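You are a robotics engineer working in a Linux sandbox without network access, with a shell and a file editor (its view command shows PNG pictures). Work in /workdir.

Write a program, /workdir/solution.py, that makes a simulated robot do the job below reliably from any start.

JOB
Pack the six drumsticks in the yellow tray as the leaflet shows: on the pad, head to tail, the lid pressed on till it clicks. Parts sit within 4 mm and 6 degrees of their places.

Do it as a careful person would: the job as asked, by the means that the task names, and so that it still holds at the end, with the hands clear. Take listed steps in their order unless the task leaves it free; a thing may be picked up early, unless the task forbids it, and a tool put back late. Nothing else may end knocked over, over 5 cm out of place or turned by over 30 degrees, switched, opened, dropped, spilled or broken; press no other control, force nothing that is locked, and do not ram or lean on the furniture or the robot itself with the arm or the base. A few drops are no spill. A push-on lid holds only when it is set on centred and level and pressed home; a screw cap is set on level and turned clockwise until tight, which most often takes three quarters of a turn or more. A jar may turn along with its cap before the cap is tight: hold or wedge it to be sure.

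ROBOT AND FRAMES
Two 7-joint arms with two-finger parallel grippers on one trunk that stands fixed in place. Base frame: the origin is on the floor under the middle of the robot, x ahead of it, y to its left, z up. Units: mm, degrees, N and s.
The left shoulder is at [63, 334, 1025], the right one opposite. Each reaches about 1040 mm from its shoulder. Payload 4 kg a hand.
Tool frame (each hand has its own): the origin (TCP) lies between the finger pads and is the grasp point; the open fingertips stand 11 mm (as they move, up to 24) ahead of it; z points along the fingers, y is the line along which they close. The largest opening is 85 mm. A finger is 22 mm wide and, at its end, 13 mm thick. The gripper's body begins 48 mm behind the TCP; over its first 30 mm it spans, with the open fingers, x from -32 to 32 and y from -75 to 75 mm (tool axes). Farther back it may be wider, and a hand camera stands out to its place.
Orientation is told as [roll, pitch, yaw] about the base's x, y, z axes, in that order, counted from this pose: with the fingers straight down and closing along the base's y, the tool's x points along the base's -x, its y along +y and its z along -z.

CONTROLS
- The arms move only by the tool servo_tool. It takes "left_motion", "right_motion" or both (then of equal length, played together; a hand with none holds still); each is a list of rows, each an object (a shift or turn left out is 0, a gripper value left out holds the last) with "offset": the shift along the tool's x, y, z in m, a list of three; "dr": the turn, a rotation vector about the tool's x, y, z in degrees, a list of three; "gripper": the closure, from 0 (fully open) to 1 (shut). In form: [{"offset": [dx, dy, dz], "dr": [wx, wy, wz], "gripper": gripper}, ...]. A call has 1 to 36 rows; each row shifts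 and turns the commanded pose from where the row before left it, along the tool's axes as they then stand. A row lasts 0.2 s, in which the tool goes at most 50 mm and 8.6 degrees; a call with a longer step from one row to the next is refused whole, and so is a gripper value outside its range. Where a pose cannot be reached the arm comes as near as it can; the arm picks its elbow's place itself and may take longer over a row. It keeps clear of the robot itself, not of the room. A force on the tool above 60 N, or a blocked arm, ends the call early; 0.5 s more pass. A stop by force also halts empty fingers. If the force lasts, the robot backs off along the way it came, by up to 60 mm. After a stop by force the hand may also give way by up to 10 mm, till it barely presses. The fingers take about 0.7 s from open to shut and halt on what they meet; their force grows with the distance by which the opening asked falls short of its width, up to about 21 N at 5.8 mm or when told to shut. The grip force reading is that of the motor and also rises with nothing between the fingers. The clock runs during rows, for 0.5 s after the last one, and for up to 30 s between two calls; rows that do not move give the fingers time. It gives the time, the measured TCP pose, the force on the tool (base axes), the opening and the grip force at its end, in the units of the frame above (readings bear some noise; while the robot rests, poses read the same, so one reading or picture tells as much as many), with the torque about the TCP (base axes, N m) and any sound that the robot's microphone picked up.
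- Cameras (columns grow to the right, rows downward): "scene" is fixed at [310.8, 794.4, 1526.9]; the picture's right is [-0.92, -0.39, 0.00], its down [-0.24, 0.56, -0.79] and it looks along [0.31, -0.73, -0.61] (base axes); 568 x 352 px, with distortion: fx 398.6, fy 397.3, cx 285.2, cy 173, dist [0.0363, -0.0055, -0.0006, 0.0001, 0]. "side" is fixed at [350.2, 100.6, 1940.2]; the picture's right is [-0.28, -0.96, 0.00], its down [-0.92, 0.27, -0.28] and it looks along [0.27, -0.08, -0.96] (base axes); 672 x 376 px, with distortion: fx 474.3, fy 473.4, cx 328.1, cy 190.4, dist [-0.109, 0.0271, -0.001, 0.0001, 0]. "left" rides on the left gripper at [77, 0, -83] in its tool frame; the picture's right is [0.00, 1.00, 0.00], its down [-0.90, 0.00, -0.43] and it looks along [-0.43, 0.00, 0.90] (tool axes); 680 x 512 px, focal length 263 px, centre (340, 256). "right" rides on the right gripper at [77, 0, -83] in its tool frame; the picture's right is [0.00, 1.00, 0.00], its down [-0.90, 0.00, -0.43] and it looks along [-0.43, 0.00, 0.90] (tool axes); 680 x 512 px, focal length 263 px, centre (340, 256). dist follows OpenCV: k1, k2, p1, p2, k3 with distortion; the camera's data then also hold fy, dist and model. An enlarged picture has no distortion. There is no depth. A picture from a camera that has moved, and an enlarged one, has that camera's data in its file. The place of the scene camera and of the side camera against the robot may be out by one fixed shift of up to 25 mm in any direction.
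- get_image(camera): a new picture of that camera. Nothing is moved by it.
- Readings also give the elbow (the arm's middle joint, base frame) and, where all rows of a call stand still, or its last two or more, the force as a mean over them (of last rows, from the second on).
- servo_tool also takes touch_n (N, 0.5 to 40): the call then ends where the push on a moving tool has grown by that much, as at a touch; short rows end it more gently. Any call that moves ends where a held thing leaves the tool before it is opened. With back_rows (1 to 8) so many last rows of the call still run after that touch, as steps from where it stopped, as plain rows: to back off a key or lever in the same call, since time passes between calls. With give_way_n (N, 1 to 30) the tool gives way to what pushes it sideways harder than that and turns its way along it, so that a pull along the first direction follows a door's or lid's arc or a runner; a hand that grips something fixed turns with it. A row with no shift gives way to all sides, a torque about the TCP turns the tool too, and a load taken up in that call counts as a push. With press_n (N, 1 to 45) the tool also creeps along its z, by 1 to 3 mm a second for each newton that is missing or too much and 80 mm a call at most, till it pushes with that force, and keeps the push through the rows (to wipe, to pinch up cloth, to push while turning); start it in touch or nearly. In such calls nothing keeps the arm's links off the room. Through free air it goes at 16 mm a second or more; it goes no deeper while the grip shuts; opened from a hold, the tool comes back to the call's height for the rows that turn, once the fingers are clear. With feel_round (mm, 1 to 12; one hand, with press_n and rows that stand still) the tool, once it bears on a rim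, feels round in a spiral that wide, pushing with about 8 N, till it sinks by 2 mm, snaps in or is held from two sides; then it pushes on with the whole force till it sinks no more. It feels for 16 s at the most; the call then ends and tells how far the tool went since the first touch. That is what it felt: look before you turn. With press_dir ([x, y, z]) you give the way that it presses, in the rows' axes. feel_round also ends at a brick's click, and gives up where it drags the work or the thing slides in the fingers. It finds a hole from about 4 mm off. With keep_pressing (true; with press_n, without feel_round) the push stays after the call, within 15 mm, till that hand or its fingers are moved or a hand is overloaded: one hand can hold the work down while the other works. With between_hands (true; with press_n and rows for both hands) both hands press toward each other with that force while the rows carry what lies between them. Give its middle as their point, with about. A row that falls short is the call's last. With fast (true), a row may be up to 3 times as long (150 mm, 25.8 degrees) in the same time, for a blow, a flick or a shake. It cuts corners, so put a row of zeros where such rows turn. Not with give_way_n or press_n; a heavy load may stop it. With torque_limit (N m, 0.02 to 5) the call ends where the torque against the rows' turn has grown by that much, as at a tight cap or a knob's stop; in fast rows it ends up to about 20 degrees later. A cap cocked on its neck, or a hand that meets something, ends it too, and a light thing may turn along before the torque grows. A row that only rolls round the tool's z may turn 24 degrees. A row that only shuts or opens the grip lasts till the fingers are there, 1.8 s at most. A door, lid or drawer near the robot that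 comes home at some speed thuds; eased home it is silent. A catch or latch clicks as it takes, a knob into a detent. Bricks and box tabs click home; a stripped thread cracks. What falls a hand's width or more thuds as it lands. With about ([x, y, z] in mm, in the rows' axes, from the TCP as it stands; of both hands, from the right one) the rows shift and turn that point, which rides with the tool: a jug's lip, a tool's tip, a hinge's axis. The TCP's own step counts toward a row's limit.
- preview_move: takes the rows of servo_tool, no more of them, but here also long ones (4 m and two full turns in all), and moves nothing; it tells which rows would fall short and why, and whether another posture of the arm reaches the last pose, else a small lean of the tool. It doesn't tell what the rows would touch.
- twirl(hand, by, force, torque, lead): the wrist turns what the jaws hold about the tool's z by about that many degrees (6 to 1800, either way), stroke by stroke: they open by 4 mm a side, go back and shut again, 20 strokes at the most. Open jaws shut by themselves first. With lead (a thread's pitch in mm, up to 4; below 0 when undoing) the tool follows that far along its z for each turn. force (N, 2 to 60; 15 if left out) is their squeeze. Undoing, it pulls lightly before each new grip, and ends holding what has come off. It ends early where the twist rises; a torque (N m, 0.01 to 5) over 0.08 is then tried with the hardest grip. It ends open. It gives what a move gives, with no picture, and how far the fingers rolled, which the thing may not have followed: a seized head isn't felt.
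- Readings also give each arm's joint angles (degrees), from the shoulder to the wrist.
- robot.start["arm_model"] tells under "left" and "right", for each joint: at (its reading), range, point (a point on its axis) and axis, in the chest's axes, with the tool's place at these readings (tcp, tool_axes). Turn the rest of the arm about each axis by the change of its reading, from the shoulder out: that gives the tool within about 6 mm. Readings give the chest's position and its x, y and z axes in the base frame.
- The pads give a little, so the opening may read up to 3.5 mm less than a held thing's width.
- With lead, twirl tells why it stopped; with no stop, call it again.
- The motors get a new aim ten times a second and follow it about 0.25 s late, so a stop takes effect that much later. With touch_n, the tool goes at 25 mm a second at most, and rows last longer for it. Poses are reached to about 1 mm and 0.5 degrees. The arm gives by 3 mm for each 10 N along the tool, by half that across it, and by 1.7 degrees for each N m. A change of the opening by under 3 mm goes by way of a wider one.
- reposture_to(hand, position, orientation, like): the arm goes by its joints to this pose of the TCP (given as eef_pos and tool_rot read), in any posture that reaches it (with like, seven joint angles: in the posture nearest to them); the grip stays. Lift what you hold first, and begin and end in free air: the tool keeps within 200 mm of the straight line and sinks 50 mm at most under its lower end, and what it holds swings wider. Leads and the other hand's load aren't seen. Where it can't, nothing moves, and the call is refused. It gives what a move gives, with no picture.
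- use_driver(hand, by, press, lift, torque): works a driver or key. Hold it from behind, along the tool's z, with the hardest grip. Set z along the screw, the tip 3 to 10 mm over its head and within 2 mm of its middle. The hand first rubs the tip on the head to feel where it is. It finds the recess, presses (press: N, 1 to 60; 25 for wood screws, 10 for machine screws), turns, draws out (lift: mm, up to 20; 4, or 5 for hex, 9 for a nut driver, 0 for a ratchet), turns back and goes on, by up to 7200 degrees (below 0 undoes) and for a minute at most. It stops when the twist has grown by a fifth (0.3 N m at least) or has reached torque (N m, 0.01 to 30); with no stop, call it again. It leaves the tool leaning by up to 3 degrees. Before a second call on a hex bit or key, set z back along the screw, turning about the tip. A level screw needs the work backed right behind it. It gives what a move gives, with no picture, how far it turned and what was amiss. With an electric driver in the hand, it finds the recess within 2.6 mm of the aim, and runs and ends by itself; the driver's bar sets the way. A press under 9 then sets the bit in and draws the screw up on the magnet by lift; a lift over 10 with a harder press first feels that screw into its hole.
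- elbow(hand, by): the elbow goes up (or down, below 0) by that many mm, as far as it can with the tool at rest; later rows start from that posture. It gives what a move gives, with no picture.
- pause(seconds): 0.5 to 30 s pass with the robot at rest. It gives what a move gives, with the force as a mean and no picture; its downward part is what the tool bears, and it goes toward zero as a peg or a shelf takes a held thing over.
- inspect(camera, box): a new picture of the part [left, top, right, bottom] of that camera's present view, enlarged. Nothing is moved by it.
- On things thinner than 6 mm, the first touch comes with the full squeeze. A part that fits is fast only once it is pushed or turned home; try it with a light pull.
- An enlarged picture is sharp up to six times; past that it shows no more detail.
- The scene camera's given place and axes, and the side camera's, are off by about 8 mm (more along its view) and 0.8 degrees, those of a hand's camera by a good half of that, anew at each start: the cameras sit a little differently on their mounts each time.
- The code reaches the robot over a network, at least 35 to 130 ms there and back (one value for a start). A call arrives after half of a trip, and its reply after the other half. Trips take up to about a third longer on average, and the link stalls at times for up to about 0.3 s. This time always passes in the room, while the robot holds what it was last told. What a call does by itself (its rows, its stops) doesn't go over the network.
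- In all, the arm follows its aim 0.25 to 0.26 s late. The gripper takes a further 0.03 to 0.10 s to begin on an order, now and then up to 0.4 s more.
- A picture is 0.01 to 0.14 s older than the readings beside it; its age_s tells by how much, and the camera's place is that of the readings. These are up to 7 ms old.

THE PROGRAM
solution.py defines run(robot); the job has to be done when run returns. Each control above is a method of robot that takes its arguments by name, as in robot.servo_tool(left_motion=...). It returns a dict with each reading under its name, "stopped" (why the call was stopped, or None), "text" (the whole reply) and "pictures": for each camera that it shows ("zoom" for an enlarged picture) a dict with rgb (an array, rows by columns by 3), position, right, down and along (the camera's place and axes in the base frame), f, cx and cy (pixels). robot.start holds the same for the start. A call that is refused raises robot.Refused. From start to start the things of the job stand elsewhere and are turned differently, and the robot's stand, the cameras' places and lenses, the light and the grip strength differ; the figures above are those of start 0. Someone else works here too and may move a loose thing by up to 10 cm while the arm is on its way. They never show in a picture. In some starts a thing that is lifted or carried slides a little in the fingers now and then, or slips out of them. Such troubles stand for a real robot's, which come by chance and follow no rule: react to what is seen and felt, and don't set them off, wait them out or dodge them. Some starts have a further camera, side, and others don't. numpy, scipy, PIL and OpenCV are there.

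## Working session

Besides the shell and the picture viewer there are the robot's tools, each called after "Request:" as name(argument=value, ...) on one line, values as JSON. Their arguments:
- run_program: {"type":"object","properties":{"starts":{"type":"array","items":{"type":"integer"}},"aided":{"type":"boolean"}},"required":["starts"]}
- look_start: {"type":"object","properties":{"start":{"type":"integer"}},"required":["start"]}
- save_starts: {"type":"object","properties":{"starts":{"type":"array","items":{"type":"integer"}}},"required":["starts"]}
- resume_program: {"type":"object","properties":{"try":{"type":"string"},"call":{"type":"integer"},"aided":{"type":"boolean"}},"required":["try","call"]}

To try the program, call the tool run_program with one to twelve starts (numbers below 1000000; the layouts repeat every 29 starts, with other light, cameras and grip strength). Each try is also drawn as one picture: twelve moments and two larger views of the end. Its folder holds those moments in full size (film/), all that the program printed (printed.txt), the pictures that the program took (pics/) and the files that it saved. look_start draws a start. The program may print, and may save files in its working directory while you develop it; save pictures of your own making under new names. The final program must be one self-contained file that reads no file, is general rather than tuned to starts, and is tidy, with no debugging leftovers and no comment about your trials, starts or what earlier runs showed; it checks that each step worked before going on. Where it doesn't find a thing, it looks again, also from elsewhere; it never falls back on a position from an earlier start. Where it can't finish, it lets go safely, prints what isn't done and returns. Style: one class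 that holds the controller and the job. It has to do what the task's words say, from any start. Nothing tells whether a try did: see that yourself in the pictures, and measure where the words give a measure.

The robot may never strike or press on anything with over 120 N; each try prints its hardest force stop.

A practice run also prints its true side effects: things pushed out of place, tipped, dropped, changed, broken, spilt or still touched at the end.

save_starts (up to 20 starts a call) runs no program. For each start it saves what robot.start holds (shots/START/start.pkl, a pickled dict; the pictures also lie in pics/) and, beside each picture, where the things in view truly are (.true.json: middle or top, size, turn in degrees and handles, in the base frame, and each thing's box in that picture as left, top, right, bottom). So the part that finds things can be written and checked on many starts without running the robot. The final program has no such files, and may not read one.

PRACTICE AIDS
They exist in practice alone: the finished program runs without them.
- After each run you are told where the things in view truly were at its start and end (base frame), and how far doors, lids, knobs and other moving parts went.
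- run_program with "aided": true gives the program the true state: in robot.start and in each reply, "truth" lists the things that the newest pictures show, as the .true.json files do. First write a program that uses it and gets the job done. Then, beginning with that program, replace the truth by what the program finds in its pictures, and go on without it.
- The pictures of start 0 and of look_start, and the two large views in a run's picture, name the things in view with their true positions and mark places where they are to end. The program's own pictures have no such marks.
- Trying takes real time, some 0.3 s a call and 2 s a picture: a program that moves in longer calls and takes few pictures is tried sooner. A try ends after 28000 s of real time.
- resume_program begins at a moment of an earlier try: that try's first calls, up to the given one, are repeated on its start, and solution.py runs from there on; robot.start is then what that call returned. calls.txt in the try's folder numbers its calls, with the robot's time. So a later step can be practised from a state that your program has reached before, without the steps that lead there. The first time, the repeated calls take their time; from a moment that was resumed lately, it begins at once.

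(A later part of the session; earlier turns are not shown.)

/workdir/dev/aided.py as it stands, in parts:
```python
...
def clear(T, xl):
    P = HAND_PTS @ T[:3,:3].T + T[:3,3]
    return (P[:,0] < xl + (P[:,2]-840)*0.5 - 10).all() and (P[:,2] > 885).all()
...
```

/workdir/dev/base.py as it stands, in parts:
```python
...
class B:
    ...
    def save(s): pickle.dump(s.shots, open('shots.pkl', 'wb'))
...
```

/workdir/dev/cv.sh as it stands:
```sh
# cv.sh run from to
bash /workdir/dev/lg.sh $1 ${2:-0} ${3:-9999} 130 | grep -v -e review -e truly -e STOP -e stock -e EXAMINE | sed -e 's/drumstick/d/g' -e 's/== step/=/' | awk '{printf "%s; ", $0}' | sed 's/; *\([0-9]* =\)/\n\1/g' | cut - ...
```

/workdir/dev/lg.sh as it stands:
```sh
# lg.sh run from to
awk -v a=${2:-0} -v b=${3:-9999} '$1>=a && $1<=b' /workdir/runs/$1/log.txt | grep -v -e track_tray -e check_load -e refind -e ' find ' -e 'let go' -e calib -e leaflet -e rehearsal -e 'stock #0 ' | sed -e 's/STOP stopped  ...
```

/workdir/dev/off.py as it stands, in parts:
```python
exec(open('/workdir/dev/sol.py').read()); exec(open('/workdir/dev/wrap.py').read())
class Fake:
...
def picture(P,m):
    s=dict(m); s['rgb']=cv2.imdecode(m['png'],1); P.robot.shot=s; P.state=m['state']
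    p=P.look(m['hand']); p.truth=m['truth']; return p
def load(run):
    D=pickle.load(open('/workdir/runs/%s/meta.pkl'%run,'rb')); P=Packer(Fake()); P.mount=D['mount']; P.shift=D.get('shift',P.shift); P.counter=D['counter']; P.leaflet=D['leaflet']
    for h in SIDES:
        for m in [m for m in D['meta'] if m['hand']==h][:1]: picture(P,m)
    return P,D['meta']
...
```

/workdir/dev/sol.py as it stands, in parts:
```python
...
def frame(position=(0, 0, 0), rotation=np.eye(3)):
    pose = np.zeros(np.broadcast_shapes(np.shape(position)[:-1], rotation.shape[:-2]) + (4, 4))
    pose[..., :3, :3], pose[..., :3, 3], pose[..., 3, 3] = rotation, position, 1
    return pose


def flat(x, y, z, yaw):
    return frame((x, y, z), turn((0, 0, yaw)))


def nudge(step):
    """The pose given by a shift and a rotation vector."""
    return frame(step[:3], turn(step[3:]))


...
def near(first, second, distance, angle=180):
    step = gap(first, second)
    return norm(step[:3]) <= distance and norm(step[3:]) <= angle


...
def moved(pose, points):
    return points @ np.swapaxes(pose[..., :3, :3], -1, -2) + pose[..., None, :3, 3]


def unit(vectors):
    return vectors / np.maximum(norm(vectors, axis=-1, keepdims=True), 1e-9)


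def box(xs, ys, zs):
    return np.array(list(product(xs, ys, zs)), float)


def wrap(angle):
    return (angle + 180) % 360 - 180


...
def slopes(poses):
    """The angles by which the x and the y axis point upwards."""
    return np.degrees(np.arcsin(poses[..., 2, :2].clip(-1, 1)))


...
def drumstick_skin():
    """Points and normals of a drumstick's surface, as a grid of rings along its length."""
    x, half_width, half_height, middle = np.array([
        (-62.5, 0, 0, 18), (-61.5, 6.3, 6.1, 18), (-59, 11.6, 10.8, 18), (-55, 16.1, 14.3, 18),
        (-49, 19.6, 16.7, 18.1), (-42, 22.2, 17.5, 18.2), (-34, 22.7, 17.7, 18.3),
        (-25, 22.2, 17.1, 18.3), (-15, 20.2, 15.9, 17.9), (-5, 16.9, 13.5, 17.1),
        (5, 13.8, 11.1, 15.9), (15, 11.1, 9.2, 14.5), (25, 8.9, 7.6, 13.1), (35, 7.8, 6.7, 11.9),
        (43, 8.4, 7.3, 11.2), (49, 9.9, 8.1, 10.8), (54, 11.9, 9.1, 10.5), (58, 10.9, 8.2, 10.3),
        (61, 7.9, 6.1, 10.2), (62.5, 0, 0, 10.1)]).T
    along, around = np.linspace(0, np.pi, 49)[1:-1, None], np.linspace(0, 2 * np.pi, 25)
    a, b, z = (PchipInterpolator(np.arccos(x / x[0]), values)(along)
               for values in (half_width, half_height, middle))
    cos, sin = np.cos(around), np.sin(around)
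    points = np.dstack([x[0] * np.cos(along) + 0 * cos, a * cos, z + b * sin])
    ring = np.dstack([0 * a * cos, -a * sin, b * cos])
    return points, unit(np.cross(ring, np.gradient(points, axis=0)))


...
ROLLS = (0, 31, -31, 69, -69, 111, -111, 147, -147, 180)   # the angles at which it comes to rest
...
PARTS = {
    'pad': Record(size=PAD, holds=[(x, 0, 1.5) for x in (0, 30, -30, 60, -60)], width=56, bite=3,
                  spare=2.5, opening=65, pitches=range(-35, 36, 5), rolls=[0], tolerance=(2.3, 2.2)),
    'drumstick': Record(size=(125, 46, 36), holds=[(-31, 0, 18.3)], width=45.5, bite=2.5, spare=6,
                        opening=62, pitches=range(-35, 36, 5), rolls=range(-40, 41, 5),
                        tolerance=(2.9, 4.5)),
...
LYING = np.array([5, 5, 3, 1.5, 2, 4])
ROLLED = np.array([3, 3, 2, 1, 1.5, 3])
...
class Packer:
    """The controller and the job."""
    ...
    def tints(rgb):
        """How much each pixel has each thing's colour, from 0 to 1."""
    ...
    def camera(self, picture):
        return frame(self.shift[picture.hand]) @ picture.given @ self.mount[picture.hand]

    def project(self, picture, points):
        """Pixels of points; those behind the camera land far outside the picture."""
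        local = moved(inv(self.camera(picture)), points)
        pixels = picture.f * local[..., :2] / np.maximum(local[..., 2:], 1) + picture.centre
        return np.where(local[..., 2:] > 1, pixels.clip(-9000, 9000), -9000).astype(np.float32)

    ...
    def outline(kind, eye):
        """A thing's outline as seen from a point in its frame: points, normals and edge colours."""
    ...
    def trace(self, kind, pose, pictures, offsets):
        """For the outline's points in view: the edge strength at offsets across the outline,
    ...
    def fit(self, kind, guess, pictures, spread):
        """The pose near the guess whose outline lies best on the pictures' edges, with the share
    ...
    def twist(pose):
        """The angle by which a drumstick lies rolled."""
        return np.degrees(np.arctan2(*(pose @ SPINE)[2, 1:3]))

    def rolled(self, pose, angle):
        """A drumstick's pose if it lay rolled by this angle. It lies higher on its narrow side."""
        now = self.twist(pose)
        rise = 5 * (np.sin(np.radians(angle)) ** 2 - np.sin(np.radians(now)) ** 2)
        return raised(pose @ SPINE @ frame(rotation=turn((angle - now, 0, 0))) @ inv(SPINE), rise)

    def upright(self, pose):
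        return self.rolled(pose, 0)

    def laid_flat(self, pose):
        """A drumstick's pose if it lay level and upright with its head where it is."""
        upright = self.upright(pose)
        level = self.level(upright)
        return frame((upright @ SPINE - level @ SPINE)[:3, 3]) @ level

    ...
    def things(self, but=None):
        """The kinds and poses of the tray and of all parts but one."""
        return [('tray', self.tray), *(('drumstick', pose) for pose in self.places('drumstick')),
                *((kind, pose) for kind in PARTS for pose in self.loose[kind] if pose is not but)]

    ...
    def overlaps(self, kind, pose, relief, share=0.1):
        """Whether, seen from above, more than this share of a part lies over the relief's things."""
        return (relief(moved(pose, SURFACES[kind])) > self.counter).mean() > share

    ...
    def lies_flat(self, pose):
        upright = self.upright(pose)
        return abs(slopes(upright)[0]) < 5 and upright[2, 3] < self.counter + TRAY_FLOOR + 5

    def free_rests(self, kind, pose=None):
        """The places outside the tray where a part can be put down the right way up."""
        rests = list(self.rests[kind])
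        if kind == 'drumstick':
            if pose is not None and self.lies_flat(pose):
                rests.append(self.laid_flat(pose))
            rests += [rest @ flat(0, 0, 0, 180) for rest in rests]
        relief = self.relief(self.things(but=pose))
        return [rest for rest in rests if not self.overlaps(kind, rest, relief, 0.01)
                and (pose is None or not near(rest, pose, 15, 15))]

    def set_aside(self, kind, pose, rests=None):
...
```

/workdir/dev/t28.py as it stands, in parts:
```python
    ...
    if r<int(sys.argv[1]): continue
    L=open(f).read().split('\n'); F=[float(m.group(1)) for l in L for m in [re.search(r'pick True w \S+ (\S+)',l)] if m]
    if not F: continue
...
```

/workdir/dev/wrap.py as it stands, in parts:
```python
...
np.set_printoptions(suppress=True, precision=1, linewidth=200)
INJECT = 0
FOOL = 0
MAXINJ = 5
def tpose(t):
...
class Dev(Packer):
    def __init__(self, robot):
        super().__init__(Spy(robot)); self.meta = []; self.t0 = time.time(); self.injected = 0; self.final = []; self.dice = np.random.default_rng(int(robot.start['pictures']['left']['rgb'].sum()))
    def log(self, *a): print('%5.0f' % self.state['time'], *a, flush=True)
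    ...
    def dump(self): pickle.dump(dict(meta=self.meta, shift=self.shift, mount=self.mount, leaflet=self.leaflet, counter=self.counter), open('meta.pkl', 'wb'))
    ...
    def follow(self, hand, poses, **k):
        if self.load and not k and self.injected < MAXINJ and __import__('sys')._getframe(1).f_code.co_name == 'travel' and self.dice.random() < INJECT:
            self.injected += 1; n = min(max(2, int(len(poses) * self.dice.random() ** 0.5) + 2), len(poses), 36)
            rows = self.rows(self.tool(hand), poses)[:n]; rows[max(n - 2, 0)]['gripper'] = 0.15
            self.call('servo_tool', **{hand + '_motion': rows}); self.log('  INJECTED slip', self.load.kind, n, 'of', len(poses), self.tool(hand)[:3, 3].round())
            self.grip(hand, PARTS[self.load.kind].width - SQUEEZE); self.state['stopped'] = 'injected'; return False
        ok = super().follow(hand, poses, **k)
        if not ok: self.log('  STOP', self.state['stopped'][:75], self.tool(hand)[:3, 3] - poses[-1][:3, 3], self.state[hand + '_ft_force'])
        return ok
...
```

Request:
run_program(starts=[0,3,5,9,13,19], aided=true)

```text
start 0: the program ran to its end; ended at 1855 s after 1198 calls; force stops 0; side effects: none; picture: runs/022_start0/film.png
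truly, at the start (base frame, mm): yellow meat tray middle [617.0, 26.0, 855.0], turned -38.0 degrees; white soaker pad middle [554.0, 358.0, 859.0], turned -88.0 degrees; chicken drumstick middle [576.0, -207.0, 862.0], turned 7.0 degrees; chicken drumstick middle [574.0, -295.0, 862.0], turned -12.0 degrees; chicken drumstick middle [578.0, -382.0, 862.0], turned 176.0 degrees; chicken drumstick middle [710.0, -209.0, 862.0], turned -174.0 degrees; chicken drumstick middle [708.0, -297.0, 862.0], turned 9.0 degrees; chicken drumstick middle [709.0, -384.0, 862.0], turned -6.0 degrees; clear pack lid middle [689.0, 363.0, 867.0], turned -88.0 degrees; steel chicken tray middle [642.0, -295.0, 846.0], turned -90.0 degrees
truly, at the end (base frame, mm): yellow meat tray middle [622.0, 33.0, 855.0], turned -38.0 degrees; white soaker pad middle [620.0, 32.0, 845.0], turned -38.0 degrees; chicken drumstick middle [548.0, 87.0, 865.0], turned 52.0 degrees; chicken drumstick middle [663.0, -1.0, 865.0], turned 52.0 degrees; chicken drumstick middle [607.0, 43.0, 865.0], turned 53.0 degrees; chicken drumstick middle [693.0, -22.0, 865.0], turned -127.0 degrees; chicken drumstick middle [637.0, 23.0, 865.0], turned -127.0 degrees; chicken drumstick middle [578.0, 67.0, 865.0], turned -128.0 degrees; clear pack lid middle [622.0, 33.0, 887.0], turned 142.0 degrees; blue parts tray middle [639.0, 361.0, 849.0], turned -88.0 degrees; steel chicken tray middle [642.0, -295.0, 846.0], turned -90.0 degrees
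== step 32 left the tool 2 ASIDE 19 SEEK 5 SURVEY 1 failed 1 EXAMINE 36 | Six drumsticks are packed on the pad and the lid has clicked. real 1807

start 3: the program ran to its end; ended at 1288 s after 925 calls; force stops 0; side effects: none; picture: runs/022_start3/film.png
truly, at the start (base frame, mm): yellow meat tray middle [631.0, 29.0, 855.0], turned 134.0 degrees; white soaker pad middle [557.0, 325.0, 859.0], turned -90.0 degrees; chicken drumstick middle [561.0, -279.0, 862.0], turned 135.0 degrees; chicken drumstick middle [543.0, -504.0, 858.0], turned -170.0 degrees; chicken drumstick middle [578.0, -382.0, 862.0], turned 176.0 degrees; chicken drumstick middle [710.0, -209.0, 862.0], turned -174.0 degrees; chicken drumstick middle [708.0, -297.0, 862.0], turned 9.0 degrees; chicken drumstick middle [709.0, -384.0, 862.0], turned -6.0 degrees; clear pack lid middle [692.0, 325.0, 867.0], turned -90.0 degrees; steel chicken tray middle [642.0, -295.0, 846.0], turned -90.0 degrees; blue parts tray middle [642.0, 325.0, 849.0], turned -90.0 degrees
truly, at the end (base frame, mm): yellow meat tray middle [647.0, 43.0, 855.0], turned 131.0 degrees; white soaker pad middle [646.0, 42.0, 845.0], turned -49.0 degrees; chicken drumstick middle [611.0, 87.0, 865.0], turned -143.0 degrees; chicken drumstick middle [706.0, -27.0, 865.0], turned -140.0 degrees; chicken drumstick middle [681.0, 1.0, 865.0], turned 41.0 degrees; chicken drumstick middle [634.0, 56.0, 865.0], turned 41.0 degrees; chicken drumstick middle [662.0, 29.0, 865.0], turned -137.0 degrees; chicken drumstick middle [586.0, 111.0, 865.0], turned 41.0 degrees; clear pack lid middle [647.0, 43.0, 887.0], turned 131.0 degrees; blue parts tray middle [642.0, 325.0, 849.0], turned -90.0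 degrees; steel chicken tray middle [642.0, -295.0, 846.0], turned -90.0 degrees
== step 29 ASIDE 17 SEEK 5 pick False 6 failed 1 EXAMINE 25 | Six drumsticks are packed on the pad and the lid has clicked. real 1390

start 5: the program ran to its end; ended at 1233 s after 824 calls; force stops 0; side effects: none; picture: runs/022_start5/film.png
truly, at the start (base frame, mm): yellow meat tray middle [576.0, 8.0, 855.0], turned 99.0 degrees; white soaker pad middle [557.0, 325.0, 859.0], turned -90.0 degrees; chicken drumstick middle [576.0, -207.0, 862.0], turned 7.0 degrees; chicken drumstick middle [574.0, -295.0, 862.0], turned -12.0 degrees; chicken drumstick middle [578.0, -382.0, 862.0], turned 176.0 degrees; chicken drumstick middle [710.0, -209.0, 862.0], turned -174.0 degrees; chicken drumstick middle [708.0, -297.0, 862.0], turned 9.0 degrees; chicken drumstick middle [709.0, -384.0, 862.0], turned -6.0 degrees; clear pack lid middle [692.0, 325.0, 867.0], turned -90.0 degrees; steel chicken tray middle [642.0, -295.0, 846.0], turned -90.0 degrees
truly, at the end (base frame, mm): yellow meat tray middle [583.0, -23.0, 855.0], turned 100.0 degrees; white soaker pad middle [582.0, -21.0, 845.0], turned -79.0 degrees; chicken drumstick middle [588.0, -39.0, 865.0], turned -170.0 degrees; chicken drumstick middle [589.0, -76.0, 865.0], turned 8.0 degrees; chicken drumstick middle [578.0, -7.0, 865.0], turned 10.0 degrees; chicken drumstick middle [600.0, -111.0, 865.0], turned -170.0 degrees; chicken drumstick middle [576.0, 32.0, 865.0], turned -170.0 degrees; chicken drumstick middle [565.0, 66.0, 865.0], turned 10.0 degrees; clear pack lid middle [583.0, -23.0, 887.0], turned 100.0 degrees; blue parts tray middle [641.0, 309.0, 849.0], turned -88.0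 degrees; steel chicken tray middle [642.0, -295.0, 846.0], turned -90.0 degrees
== step 24 ASIDE 12 SEEK 5 pick False 5 EXAMINE 21 | Six drumsticks are packed on the pad and the lid has clicked. real 1250

start 9: the program ran to its end; ended at 1228 s after 871 calls; force stops 0; side effects: none; picture: runs/022_start9/film.png
truly, at the start (base frame, mm): yellow meat tray middle [631.0, 15.0, 855.0], turned 19.0 degrees; white soaker pad middle [557.0, 325.0, 859.0], turned -90.0 degrees; chicken drumstick middle [576.0, -207.0, 862.0], turned 7.0 degrees; chicken drumstick middle [556.0, -308.0, 862.0], turned 32.0 degrees; chicken drumstick middle [671.0, -468.0, 858.0], turned -7.0 degrees; chicken drumstick middle [710.0, -209.0, 862.0], turned -174.0 degrees; chicken drumstick middle [708.0, -297.0, 862.0], turned 9.0 degrees; chicken drumstick middle [709.0, -384.0, 862.0], turned -6.0 degrees; clear pack lid middle [692.0, 325.0, 867.0], turned -90.0 degrees; steel chicken tray middle [642.0, -295.0, 846.0], turned -90.0 degrees
truly, at the end (base frame, mm): yellow meat tray middle [625.0, 23.0, 855.0], turned 22.0 degrees; white soaker pad middle [626.0, 21.0, 845.0], turned -158.0 degrees; chicken drumstick middle [639.0, 29.0, 865.0], turned -68.0 degrees; chicken drumstick middle [538.0, -13.0, 865.0], turned 111.0 degrees; chicken drumstick middle [675.0, 42.0, 865.0], turned 112.0 degrees; chicken drumstick middle [574.0, 3.0, 865.0], turned -68.0 degrees; chicken drumstick middle [708.0, 57.0, 865.0], turned -68.0 degrees; chicken drumstick middle [608.0, 14.0, 865.0], turned 111.0 degrees; clear pack lid middle [625.0, 23.0, 887.0], turned 22.0 degrees; blue parts tray middle [642.0, 325.0, 849.0], turned -90.0 degrees; steel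 chicken tray middle [642.0, -295.0, 846.0], turned -90.0 degrees
truly, parts that move: bucket handle turns from 93 (shut) to -93 (open) degrees: 93 at the start, 93 to 93 on the way, 93 at the end
== step 24 ASIDE 13 SEEK 4 pick False 1 failed 1 EXAMINE 27 | Six drumsticks are packed on the pad and the lid has clicked. real 1322

start 13: the program ran to its end; ended at 921 s after 640 calls; force stops 0; side effects: none; picture: runs/022_start13/film.png
truly, at the start (base frame, mm): yellow meat tray middle [675.0, -9.0, 855.0], turned 28.0 degrees; white soaker pad middle [609.0, 348.0, 859.0], turned -91.0 degrees; chicken drumstick middle [626.0, -207.0, 862.0], turned 7.0 degrees; chicken drumstick middle [624.0, -295.0, 862.0], turned -12.0 degrees; chicken drumstick middle [628.0, -382.0, 862.0], turned 176.0 degrees; chicken drumstick middle [760.0, -209.0, 862.0], turned -174.0 degrees; chicken drumstick middle [758.0, -297.0, 862.0], turned 9.0 degrees; chicken drumstick middle [759.0, -384.0, 862.0], turned -6.0 degrees; clear pack lid middle [744.0, 346.0, 867.0], turned -91.0 degrees; steel chicken tray middle [692.0, -295.0, 846.0], turned -90.0 degrees; blue parts tray middle [694.0, 347.0, 849.0], turned -91.0 degrees
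truly, at the end (base frame, mm): yellow meat tray middle [672.0, -15.0, 855.0], turned 30.0 degrees; white soaker pad middle [673.0, -15.0, 845.0], turned 30.0 degrees; chicken drumstick middle [657.0, -27.0, 865.0], turned 120.0 degrees; chicken drumstick middle [720.0, 11.0, 865.0], turned 119.0 degrees; chicken drumstick middle [593.0, -61.0, 865.0], turned 120.0 degrees; chicken drumstick middle [750.0, 31.0, 865.0], turned -60.0 degrees; chicken drumstick middle [686.0, -6.0, 865.0], turned -60.0 degrees; chicken drumstick middle [624.0, -41.0, 865.0], turned -60.0 degrees; clear pack lid middle [672.0, -15.0, 887.0], turned -150.0 degrees; blue parts tray middle [694.0, 347.0, 849.0], turned -91.0 degrees; steel chicken tray middle [692.0, -295.0, 846.0], turned -90.0 degrees
== step 16 left the tool 2 ASIDE 6 SEEK 4 pick False 2 failed 1 EXAMINE 15 | Six drumsticks are packed on the pad and the lid has clicked. real 991

start 19: the program ran to its end; ended at 1260 s after 778 calls; force stops 0; side effects: none; picture: runs/022_start19/film.png
truly, at the start (base frame, mm): yellow meat tray middle [632.0, 32.0, 855.0], turned 2.0 degrees; white soaker pad middle [557.0, 325.0, 859.0], turned -90.0 degrees; chicken drumstick middle [530.0, -110.0, 858.0], turned 176.0 degrees; chicken drumstick middle [545.0, -226.0, 862.0], turned -110.0 degrees; chicken drumstick middle [604.0, -517.0, 858.0], turned -19.0 degrees; chicken drumstick middle [710.0, -209.0, 862.0], turned -174.0 degrees; chicken drumstick middle [708.0, -297.0, 862.0], turned 9.0 degrees; chicken drumstick middle [709.0, -384.0, 862.0], turned -6.0 degrees; clear pack lid middle [692.0, 325.0, 867.0], turned -90.0 degrees; steel chicken tray middle [642.0, -295.0, 846.0],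 turned -90.0 degrees
truly, at the end (base frame, mm): yellow meat tray middle [633.0, 39.0, 855.0], turned 0.0 degrees; white soaker pad middle [633.0, 39.0, 845.0], turned 0.0 degrees; chicken drumstick middle [653.0, 41.0, 865.0], turned -91.0 degrees; chicken drumstick middle [722.0, 41.0, 865.0], turned -88.0 degrees; chicken drumstick middle [687.0, 38.0, 865.0], turned 91.0 degrees; chicken drumstick middle [615.0, 37.0, 865.0], turned 90.0 degrees; chicken drumstick middle [541.0, 34.0, 865.0], turned 91.0 degrees; chicken drumstick middle [577.0, 40.0, 865.0], turned -90.0 degrees; clear pack lid middle [633.0, 39.0, 887.0], turned -180.0 degrees; blue parts tray middle [642.0, 325.0, 849.0], turned -90.0 degrees; steel chicken tray middle [642.0, -295.0, 846.0], turned -90.0 degrees
== step 22 left the tool 2 ASIDE 9 SEEK 7 SURVEY 1 pick False 6 failed 3 EXAMINE 21 | Six drumsticks are packed on the pad and the lid has clicked. real 1334
```

```bash
cd /workdir && sed -i 's/-e EXAMINE |/-e EXAMINE -e MISROLL |/' dev/cv.sh; for s in 0 5; do t=$(grep PREPARED runs/022_start$s/log.txt | awk '{print $1}'); echo "--- $s"; bash dev/cv.sh 022_start$s $t 9999 210 | sed -e 's/pick True/T/' -e 's/pick False w [0-9. ]*/F/' -e 's/ slopes//' -e 's/ at / /' -e 's/right/r/' -e 's/\[ /[/g'; done
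```

```text
--- 0
 427 PREPARED 31 179 3 0 0 -110
430 = 0 pad left [554 359 859] [1 -1] flip 0 lean [-0 -0] cost 5 ;  444 T w 56 21.5
468 = 1 d r [710 -206 841] [4 3] flip 0 lean [0 15] cost 67 ;  483 T w 45.1 20.7
501 = 2 d r [574 -304 845] [0 0] flip 180 lean [0 5] cost 32 ;  516 T w 45.4 20.9;  516 BESIDE [557 -48 840];  529 SEEK d [557 -48 899]
550 = 2 d r [710 -392 845] [-0 -0] flip 0 lean [15 0] cost 85 ;  568 T w 30.2 0.1;  569 PLACE failed;  569 SEEK d [708 -393 859]
588 = 2 d r [719 -314 846] [-1 31] flip 6 lean [-35 -12] cost 193 ASIDE [574 -313 848];  605 T w 41.9 21.1
625 = 2 d r [574 -313 848] [-0 31] flip 0 lean [-15 -0] cost 120 ASIDE [575 -305 844];  641 T w 43.5 21.2
657 = 2 d r [575 -305 844] [0 0] flip 0 lean [0 5] cost 24 ;  672 T w 45.6 20.6
690 = 3 d r [708 -393 848] [-2 -31] flip 180 lean [15 -0] cost 119 ASIDE [718 -321 845];  705 T w 44 20.4
723 = 3 d r [717 -320 844] [1 0] flip 0 lean [-0 0] cost 18 ;  746 T w 45.7 21
773 = 4 d r [560 -48 841] [0 -0] flip 0 lean [-25 -10] cost 201 ASIDE [575 -305 844];  790 T w 43 20.5
814 = 4 d r [574 -302 844] [1 0] flip 0 lean [0 0] cost 15 ;  830 T w 45.7 20.8;  830 BESIDE [560 -46 840];  842 SEEK d [560 -46 903]
869 = 4 d left [558 -45 840] [0 -0] flip 0 lean [25 0] cost 199 ASIDE [561 -48 841];  888 T w 37.7 20.9
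919 = 4 d left [561 -43 843] [-2 -30] flip 0 lean [10 -0] cost 132 ASIDE [556 -49 840];  935 T w 44 20.6
963 = 4 d left [557 -46 840] [-1 -0] flip 0 lean [-20 0] cost 171 ASIDE [557 -46 840];  977 T w 35.7 16.5
1009 = 4 d left [561 -43 843] [-1 31] flip 180 lean [-10 0] cost 140 ASIDE [556 -49 840];  1022 T w 42 21.3
1047 = 4 d left [555 -52 840] [0 -0] flip 0 lean [20 -0] cost 170 ASIDE [561 -48 841];  1066 T w 42.5 20.9
1096 = 4 d left [560 -49 840] [0 0] flip 0 lean [-20 0] cost 174 ASIDE [561 -48 841];  1112 T w 29.7 0.1;  1113 SEEK d [560 -47 868]
1135 = 4 d left [561 -52 840] [0 0] flip 0 lean [-20 -0] cost 169 ASIDE [561 -52 840];  1149 T w 42.8 20.7
1196 = 1 d left [693 -24 848] [-0 0] flip 0 lean [10 0] cost 54 ;  1210 T w 43.5 20.8
1232 = 4 d left [561 -52 840] [-0 -0] flip 0 lean [20 0] cost 171 ASIDE [561 -48 841];  1254 T w 37.1 21.2
1283 = 4 d left [564 -45 843] [-2 -31] flip 0 lean [10 -0] cost 131 ASIDE [561 -48 841];  1299 T w 43.8 21.1
1329 = 4 d r [564 -48 840] [-0 0] flip 0 lean [-20 -5] cost 175 ASIDE [575 -305 844];  1343 T w 36.5 20.5
1368 = 4 d r [574 -309 844] [1 0] flip 0 lean [0 0] cost 15 ;  1383 T w 45.4 21
1403 = 5 d r [573 -396 875] [-11 -180] flip -46 lean [133 -63] cost 221 ASIDE [581 -391 866];  1420 T w 40.5 20.4
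1444 = 5 d r [583 -391 868] [-8 -111] flip -8 lean [80 -12] cost 224 ASIDE [711 -308 850];  1464 T w 37.1 20.8;  1519 SEEK d [622 34 840];  1537 SURVEY
1580 = 2 d left [634 24 847] [0 0] flip 0 lean [-0 -0] cost 25 ;  1592 T w 41.5 20.7
1618 = 5 d r [712 -313 846] [-1 31] flip 0 lean [-15 -0] cost 115 ASIDE [561 -48 841];  1635 T w 43.6 20.8
1661 = 5 d r [561 -50 840] [0 0] flip 0 lean [-20 -5] cost 150 ASIDE [575 -305 844];  1677 T w 42.9 21
1706 = 5 d r [575 -305 844] [0 0] flip 180 lean [0 0] cost 8 ;  1721 T w 45.5 21
1741 = 6 d r [585 -213 868] [-8 -111] flip 172 lean [80 -12] cost 220 ASIDE [711 -308 850];  1757 T w 37.3 20.7
1775 = 6 d r [712 -311 843] [1 -0] flip 180 lean [-0 0] cost 4 ;  1788 T w 45.9 20.8
1816 = 7 lid left [690 364 845] [-1 2] flip 0 lean [0 0] cost 5 ;  1831 T w 46 21;  1847 HEARD snap; 
--- 5
 389 PREPARED -69 0 0 -111 0 -69
392 = 0 pad left [558 324 858] [0 -1] flip 0 lean [-0 0] cost 5 ;  405 T w 56.4 30.8
427 = 1 d r [711 -209 845] [1 -0] flip 0 lean [-0 10] cost 55 ;  441 T w 44.6 30
463 = 1 d r [589 -91 845] [0 -0] flip 0 lean [10 0] cost 54 ;  477 T w 44.1 31
491 = 2 d r [709 -297 845] [0 0] flip 180 lean [0 0] cost 23 ;  507 T w 45.4 30.7;  507 BESIDE [555 145 839];  518 SEEK d [556 146 899]
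537 = 2 d r [576 -198 843] [-0 -0] flip 180 lean [0 -0] cost 20 ;  552 T w 44.9 30.5
583 = 3 d left [552 144 840] [0 0] flip 180 lean [-25 -0] cost 199 ASIDE [576 -199 843];  596 T w 42.1 30.6
622 = 3 d r [577 -198 843] [-0 -0] flip 180 lean [-0 -0] cost 31 ;  633 T w 45.6 30.8
653 = 4 d r [575 -338 855] [-4 -69] flip -1 lean [39 -6] cost 224 ASIDE [573 -326 843];  669 T w 42.3 30.3
699 = 4 d r [573 -329 842] [0 0] flip 180 lean [0 -0] cost 9 ;  715 T w 45.6 30.7;  715 BESIDE [556 144 839];  726 SEEK d [556 143 899]
752 = 4 d left [554 143 839] [0 0] flip 180 lean [-25 -0] cost 189 ASIDE [551 144 839];  765 T w 41.7 30.6
796 = 4 d left [551 139 839] [1 0] flip 0 lean [25 0] cost 190 ASIDE [551 144 839];  811 T w 38.9 30.1
836 = 4 d left [555 140 843] [-3 -31] flip 180 lean [15 0] cost 115 ASIDE [551 144 839];  853 T w 43.1 30.9
874 = 4 d left [551 141 839] [1 0] flip 180 lean [-10 0] cost 54 ;  888 T w 44.1 30.9
912 = 5 d r [716 -404 867] [-8 -112] flip 172 lean [81 -12] cost 227 ASIDE [553 132 845];  923 F;  923 SEEK d [715 -405 867]
950 = 5 d r [573 -363 857] [-4 -69] flip -1 lean [39 -6] cost 220 ASIDE [575 -374 844];  965 T w 42.8 31.5
980 = 5 d r [575 -373 842] [0 0] flip 0 lean [-0 -0] cost 8 ;  992 T w 45.2 30.6
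1011 = 6 d r [716 -405 867] [-8 -111] flip 177 lean [86 1] cost 225 ASIDE [553 132 845];  1030 T w 36.4 29.7
1056 = 6 d left [555 133 852] [-5 -69] flip 179 lean [39 -0] cost 223 ASIDE [551 141 839];  1065 F
1069 = 6 d left [554 133 852] [-4 -69] flip -180 lean [39 10] cost 228 ASIDE [551 144 839];  1081 F;  1081 SEEK d [554 133 852]
1107 = 6 d left [554 134 850] [-4 -61] flip 180 lean [41 -0] cost 231 ASIDE [551 144 839];  1118 F
1120 = 6 d left [554 133 852] [-4 -69] flip 179 lean [49 -1] cost 231 ASIDE [551 144 839];  1131 T w 39.2 26.1
1151 = 6 d left [552 142 839] [0 1] flip 0 lean [-0 0] cost 1 ;  1168 T w 45.9 30.8
1184 = 7 lid left [694 325 844] [-0 2] flip 0 lean [-0 -0] cost 1 ;  1194 F
1194 = 7 lid left [690 311 844] [-0 -1] flip 180 lean [0 -0] cost 1 ;  1208 T w 46 30.6;  1224 HEARD snap; 
```

```bash
cd /workdir && python - <<'E'
s=open('dev/sol.py').read()
def rep(a,b,n=1):
    global s
    assert s.count(a)==n,(s.count(a),a)
    s=s.replace(a,b)
rep('''        """The places outside the tray where a part can be put down the right way up."""
        rests = list(self.rests[kind])
        if kind == 'drumstick':
            if pose is not None and self.lies_flat(pose):
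                rests.append(self.laid_flat(pose))
            rests += [rest @ flat(0, 0, 0, 180) for rest in rests]
        relief = self.relief(self.things(but=pose))
        return [rest for rest in rests if not self.overlaps(kind, rest, relief, 0.01)
                and (pose is None or not near(rest, pose, 15, 15))]
''','''        """The places outside the tray where a part can be put down, with room to take it again."""
        rests, margins = list(self.rests[kind]), [0]
        if kind == 'drumstick':
            if pose is not None and self.lies_flat(pose):
                rests.append(self.laid_flat(pose))
            rests, margins = rests + [rest @ flat(0, 0, 0, 180) for rest in rests], [-28, 0, 28]
        relief = self.relief(self.things(but=pose))
        return [rest for rest in rests if (pose is None or not near(rest, pose, 15, 15))
                and not any(self.overlaps(kind, rest @ frame((0, y, 0)), relief, 0.01) for y in margins)]
''')
open('dev/sol.py','w').write(s)
E
cd dev; ls -la ../runs/022_start*/meta.pkl; cat > t30.py <<'E'
# residuals of the drumstick's skin from the examine pictures
import re,sys
exec(open('off.py').read())
inst=[]
for run in sys.argv[1:]:
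    P,meta=load(run)
    for l in open('/workdir/runs/%s/log.txt'%run):
        m=re.search(r'EXAMINE #(\d+) was \S+ true (\d+) views 3 (-?\d+):(\d+)',l)
        if not m or int(m.group(4))<74: continue
        n,tilt,roll=int(m.group(1)),int(m.group(2)),int(m.group(3))
        if min(abs(abs(roll)-tilt),abs(abs(roll)-tilt-11))>2: continue
        ms=meta[n-2:n+1]; pics=[picture(P,x) for x in ms]
        eye=np.mean([P.camera(p)[:2,3] for p in pics],0)
        c=[t for t in ms[1]['truth'] if 'drum' in t['name'] and t['tilt']==tilt]
        if not c: continue
        t=min(c,key=lambda t:norm(np.array(t['centre'][:2])-eye))
        if t['tilt']!=tilt or norm(np.array(t['centre'][:2])-eye)>70: continue
        g=P.rolled(flat(0,0,0,t['yaw']),roll); g=frame(np.array(t['centre'])-(g@(0,0,18,1))[:3])@g
        f=P.fit('drumstick',g,pics,LYING); f=P.fit('drumstick',f.pose,pics,ROLLED)
        if f.support<0.74: continue
        keep=[]
        for p in pics:
            u=P.project(p,moved(f.pose,box((-75,75),(-40,40),(-20,55)))); lo=u.min(0).astype(int).clip(0); hi=u.max(0).astype(int)+1
            sl=np.s_[lo[1]:hi[1],lo[0]:hi[0]]
            keep.append(dict(hand='left',given=P.camera(p),f=p.f,centre=p.centre-lo,channels=p.channels[sl].copy(),clear=p.clear[sl].copy(),tints={'drumstick':p.tints['drumstick'][sl].copy()}))
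        inst.append(dict(run=run,n=n,roll=roll,truth=t,pose=f.pose,pics=keep,support=f.support))
    print(run,len(inst),flush=True)
pickle.dump(inst,open('inst.pkl','wb'))
import collections; print(collections.Counter(i['roll'] for i in inst))
E
timeout 570 python t30.py 022_start0 022_start3 022_start5 022_start9 022_start13 022_start19
```

```text
-rw-r--r-- 1 agent agent 47167206 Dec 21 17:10 ../runs/022_start0/meta.pkl
-rw-r--r-- 1 agent agent 25538057 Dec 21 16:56 ../runs/022_start13/meta.pkl
-rw-r--r-- 1 agent agent 34204354 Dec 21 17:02 ../runs/022_start19/meta.pkl
-rw-r--r-- 1 agent agent 46431550 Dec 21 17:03 ../runs/022_start3/meta.pkl
-rw-r--r-- 1 agent agent 37705254 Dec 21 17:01 ../runs/022_start5/meta.pkl
-rw-r--r-- 1 agent agent 34462235 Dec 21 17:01 ../runs/022_start9/meta.pkl
022_start0 33
022_start3 57
022_start5 78
022_start9 98
022_start13 113
022_start19 132
Counter({0: 60, 31: 16, -69: 13, -111: 10, -31: 10, 69: 9, -147: 6, -180: 3, 180: 3, 111: 2})
```

```bash
cd /workdir/dev && cat > t31.py <<'E'
# refine the skin table
import re,sys
src=open('/workdir/dev/sol.py').read()
exec(open('off.py').read())
inst=pickle.load(open('inst.pkl','rb'))
rng=np.random.default_rng(0); z0=[i for i in inst if i['roll']==0]; inst=[i for i in inst if i['roll']!=0]+z0[::2]
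a=src.index("np.array([\n        (-62.5"); b=src.index("]).T",a); TAB=np.array(eval(src[a+9:b+1]))
def skin(T):
    x,hw,hh,mid=T.T
    along,around=np.linspace(0,np.pi,49)[1:-1,None],np.linspace(0,2*np.pi,25)
    a,b,z=(PchipInterpolator(np.arccos(x/x[0]),v)(along) for v in (hw,hh,mid))
    cos,sin=np.cos(around),np.sin(around)
    pts=np.dstack([x[0]*np.cos(along)+0*cos,a*cos,z+b*sin]); ring=np.dstack([0*a*cos,-a*sin,b*cos])
    return pts,unit(np.cross(ring,np.gradient(pts,axis=0)))
P=Packer(Fake()); T=TAB.copy(); N=len(T); off=np.arange(-14,15)*0.25
for it in range(7):
    SKIN,SKIN_NORMALS=skin(T); rowsA=[];rowsb=[]; sup={}; H=np.zeros((3*N,3*N)); g=np.zeros(3*N); dump=[]
    for I in inst:
        pics=[Record(**p) for p in I['pics']]; A=[];L=[];r=[];w=[]
        for p in pics:
            eye=(inv(I['pose'])@p.given)[:3,3]; pts,nr,col=P.outline('drumstick',eye)
            pix=P.project(p,moved(I['pose'],pts[:,None]+off[:,None]*nr[:,None])); shown=(cv2.remap(p.clear,pix,None,cv2.INTER_LINEAR)>0.99)[:,len(off)//2]
            tr,_=P.trace('drumstick',I['pose'],[p],off)
            if not tr: continue
            st,lev,sl,_=tr; pts,nr=pts[shown],nr[shown]
            e=(st>=ndimage.maximum_filter1d(st,5,axis=1))*st**2/(st**2+144); pull=e*np.exp(-0.5*(off/(1.5*sl[:,None]))**2)
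            sup.setdefault(abs(I['roll']),[]).append(pull.max(1).mean())
            pull=e*np.exp(-0.5*(off/(2.0*sl[:,None]))**2); res=off[pull.argmax(1)]; ww=pull.max(1)/sl**2
            t=np.arccos(np.clip(pts[:,0]/T[0,0],-1,1)); tk=np.arccos(T[:,0]/T[0,0]); B=np.array([np.interp(t,tk,np.eye(N)[k]) for k in range(N)]).T
            aa,bb,mm=(PchipInterpolator(tk,v)(t) for v in T.T[1:]); cs=np.clip(pts[:,1]/np.maximum(aa,1),-1,1); sn=np.clip((pts[:,2]-mm)/np.maximum(bb,1),-1,1)
            A.append(np.hstack([B*(nr[:,1]*cs)[:,None],B*(nr[:,2]*sn)[:,None],B*nr[:,2:3]])); L.append(lev); r.append(res); w.append(ww)
            dump.append(np.c_[pts[:,0],np.degrees(np.arctan2(sn,cs)),res,ww])
        A,L,r,w=map(np.concatenate,(A,L,r,w))
        LL=L.T@(w[:,None]*L)+np.diag([1,1,1,30,1,1.])*1.0; LA=L.T@(w[:,None]*A); Lr=L.T@(w*r)
        H+=A.T@(w[:,None]*A)-LA.T@np.linalg.solve(LL,LA); g+=A.T@(w*r)-LA.T@np.linalg.solve(LL,Lr)
        I['tmp']=(LL,LA,Lr)
    lam=np.full(3*N,30.); lam[[0,N-1,N,2*N-1]]=1e9
    d=np.linalg.solve(H+np.diag(lam),g-np.minimum(lam,30)*(T-TAB)[:,1:].T.ravel())
    for I in inst: LL,LA,Lr=I['tmp']; I['pose']=I['pose']@nudge(np.linalg.solve(LL,Lr-LA@d))
    T[:,1:]+=d.reshape(3,N).T
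    print(it,{k:round(float(np.mean(v)),3) for k,v in sorted(sup.items())},flush=True)
print(np.c_[T,T[:,1:]-TAB[:,1:]].round(1)); np.save('tab.npy',T)
D=np.vstack(dump)
for x0,x1 in ((-62,-50),(-50,-20),(-20,10),(10,40),(40,50),(50,58),(58,63)):
    m=(D[:,0]>x0)&(D[:,0]<=x1); print(x0,x1,[round(float(np.average(D[k,2],weights=D[k,3])),1) if k.sum()>20 else None for a0 in range(-180,180,20) for k in [m&(D[:,1]>a0)&(D[:,1]<=a0+20)]])
for r in (0,31,69,111,147,180):
    E=np.array([[(I['pose']@(0,0,18,1))[2]-I['truth']['centre'][2],slopes(P.upright(I['pose']))[0],abs(P.twist(I['pose'])),P.upright(I['pose'])[2,3]] for I in inst if abs(I['roll'])==r]); print(r,len(E),np.median(E,0).round(1))
E
timeout 570 python t31.py
```

```text
0 {0: 0.905, 31: 0.91, 69: 0.848, 111: 0.828, 147: 0.884, 180: 0.915}
1 {0: 0.906, 31: 0.918, 69: 0.885, 111: 0.878, 147: 0.896, 180: 0.921}
2 {0: 0.906, 31: 0.918, 69: 0.887, 111: 0.882, 147: 0.896, 180: 0.92}
3 {0: 0.906, 31: 0.918, 69: 0.888, 111: 0.882, 147: 0.896, 180: 0.92}
4 {0: 0.906, 31: 0.918, 69: 0.888, 111: 0.883, 147: 0.897, 180: 0.92}
5 {0: 0.906, 31: 0.918, 69: 0.888, 111: 0.883, 147: 0.898, 180: 0.919}
6 {0: 0.906, 31: 0.918, 69: 0.888, 111: 0.883, 147: 0.897, 180: 0.919}
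[[-62.5  -0.   -0.   17.9  -0.   -0.   -0.1]
 [-61.5   5.9   5.5  18.3  -0.4  -0.6   0.3]
 [-59.   11.5   9.7  18.3  -0.1  -1.1   0.3]
 [-55.   16.   13.2  18.2  -0.1  -1.1   0.2]
 [-49.   19.7  15.8  18.2   0.1  -0.9   0.1]
 [-42.   22.3  17.3  18.2   0.1  -0.2   0. ]
 [-34.   22.7  17.6  18.3   0.   -0.1   0. ]
 [-25.   22.1  17.2  18.2  -0.1   0.1  -0.1]
 [-15.   20.2  15.8  17.6  -0.   -0.1  -0.3]
 [ -5.   16.7  13.4  16.4  -0.2  -0.1  -0.7]
 [  5.   13.7  11.2  15.1  -0.1   0.1  -0.8]
 [ 15.   11.    9.4  13.8  -0.1   0.2  -0.7]
 [ 25.    8.9   7.9  12.7   0.    0.3  -0.4]
 [ 35.    7.8   7.1  11.9   0.    0.4   0. ]
 [ 43.    8.3   7.4  11.6  -0.1   0.1   0.4]
 [ 49.    9.9   8.1  11.3  -0.    0.    0.5]
 [ 54.   11.7   9.   10.8  -0.2  -0.1   0.3]
 [ 58.   10.6   7.8  10.8  -0.3  -0.4   0.5]
 [ 61.    7.2   5.2  10.7  -0.7  -0.9   0.5]
 [ 62.5  -0.   -0.   10.1  -0.   -0.   -0. ]]
-62 -50 [-0.1, 0.1, -0.0, -0.2, -0.4, -0.3, 0.0, 0.2, 0.2, 0.1, -0.0, -0.0, 0.0, 0.0, 0.1, -0.1, -0.2, -0.2]
-50 -20 [0.3, 0.1, -0.3, -0.6, -0.1, 0.1, 0.2, 0.1, -0.2, -0.2, -0.1, 0.2, 0.4, 0.1, -0.1, -0.2, -0.1, 0.2]
-20 10 [-0.2, -0.3, 0.1, 0.2, 0.6, 0.4, -0.0, -0.4, -0.1, 0.2, 0.2, -0.0, -0.4, -0.5, -0.4, 0.1, 0.3, 0.1]
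10 40 [-0.1, 0.0, 0.2, -0.1, 0.1, -0.0, 0.0, -0.0, 0.2, 0.1, -0.1, -0.1, -0.2, 0.2, 0.1, 0.1, -0.0, -0.1]
40 50 [0.1, 0.1, 0.1, -0.3, -0.2, -0.1, 0.2, 0.0, 0.0, -0.0, -0.1, 0.1, -0.0, 0.2, 0.1, 0.0, -0.1, -0.0]
50 58 [0.1, 0.0, -0.1, -0.2, -0.0, 0.0, 0.2, 0.0, -0.1, -0.1, 0.1, 0.5, -0.2, -0.4, -0.0, 0.2, 0.1, -0.0]
58 63 [-0.1, -0.2, -0.1, -0.1, -0.0, -0.0, -0.0, -0.1, -0.1, -0.1, 0.0, 0.1, -0.1, -0.2, -0.1, 0.1, 0.0, -0.0]
0 30 [ -0.1   0.1   0.6 843.2]
31 26 [  0.5  -0.6  31.2 842.8]
69 22 [  0.1  -2.1  69.7 842.3]
111 12 [  0.6  -1.3 111.9 842.7]
147 6 [  0.6  -1.7 148.1 843.9]
180 6 [  2.4  -0.9 179.2 845.7]
```

```bash
cd /workdir && python - <<'E'
s=open('dev/sol.py').read()
a=s.index("        (-62.5, 0, 0, 18)"); b=s.index("]).T",a)
s=s[:a]+'''        (-62.5, 0, 0, 18.2), (-61.5, 5.9, 5.5, 18.3), (-59, 11.5, 9.7, 18.3), (-55, 16, 13.2, 18.2),
        (-49, 19.7, 15.8, 18.2), (-42, 22.3, 17.3, 18.2), (-34, 22.7, 17.6, 18.3),
        (-25, 22.1, 17.2, 18.2), (-15, 20.2, 15.8, 17.6), (-5, 16.7, 13.4, 16.4),
        (5, 13.7, 11.2, 15.1), (15, 11, 9.4, 13.8), (25, 8.9, 7.9, 12.7), (35, 7.8, 7.1, 11.9),
        (43, 8.3, 7.4, 11.6), (49, 9.9, 8.1, 11.3), (54, 11.7, 9, 10.8), (58, 10.6, 7.8, 10.8),
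        (61, 7.2, 5.2, 10.7), (62.5, 0, 0, 10.6)'''+s[b:]
open('dev/sol.py','w').write(s)
E
cd dev; cat > t32.py <<'E'
import sys
exec(open('off.py').read())
inst=pickle.load(open('inst.pkl','rb')); P=Packer(Fake()); R={}
for k,I in enumerate(inst):
    if I['roll']==0 and k%2 or abs(I['roll'])==31 and k%2: continue
    pics=[Record(**p) for p in I['pics']]; base=P.laid_flat(I['pose'])@flat(*np.random.normal(size=3)*(1.5,1.5,1),np.random.normal()*1.5)
    S={a:P.fit('drumstick',P.rolled(base,a),pics,ROLLED).support for a in ROLLS}; t=180 if abs(I['roll'])==180 else I['roll']
    R.setdefault(abs(t),[]).append(round(100*(S[t]-max(v for a,v in S.items() if a!=t))))
for k in sorted(R): print(k,sorted(R[k]))
E
timeout 570 python t32.py
```

```text
0 [1, 1, 1, 1, 1, 2, 2, 2, 2, 2, 2, 2, 2, 2, 2, 2, 2, 2, 2, 3, 3, 3, 3, 3, 3, 4, 4, 4, 5, 5, 6]
31 [3, 3, 4, 5, 5, 5, 5, 5, 5, 6, 8]
69 [4, 4, 4, 5, 5, 5, 5, 6, 6, 6, 7, 7, 7, 7, 7, 7, 8, 8, 9, 9, 9, 9]
111 [4, 5, 5, 5, 5, 5, 6, 6, 6, 7, 8, 8]
147 [2, 2, 4, 4, 5, 5]
180 [1, 2, 3, 3, 4, 4]
```

```bash
cd /workdir && python - <<'E'
s=open('dev/wrap.py').read()
def rep(a,b,n=1):
    global s
    assert s.count(a)==n,(s.count(a),a)
    s=s.replace(a,b)
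rep("MAXINJ = 5","MAXINJ = {'pad': 0, 'drumstick': 3, 'lid': 3}; RATE = {'pad': 1, 'drumstick': 1, 'lid': 3}")
rep("self.injected = 0;","self.injected = dict.fromkeys(PARTS, 0);")
rep("self.injected < MAXINJ","self.injected[self.load.kind] < MAXINJ[self.load.kind]")
rep("self.dice.random() < INJECT:","self.dice.random() < INJECT * RATE[self.load.kind]:")
rep("self.injected += 1;","self.injected[self.load.kind] += 1;")
open('dev/wrap.py','w').write(s)
E
sed 's/^INJECT = 0/INJECT = 0.3/' dev/wrap.py | cat dev/sol.py - > solution.py; python -c "import ast;ast.parse(open('/workdir/solution.py').read())"
```

```text
(no output)
```

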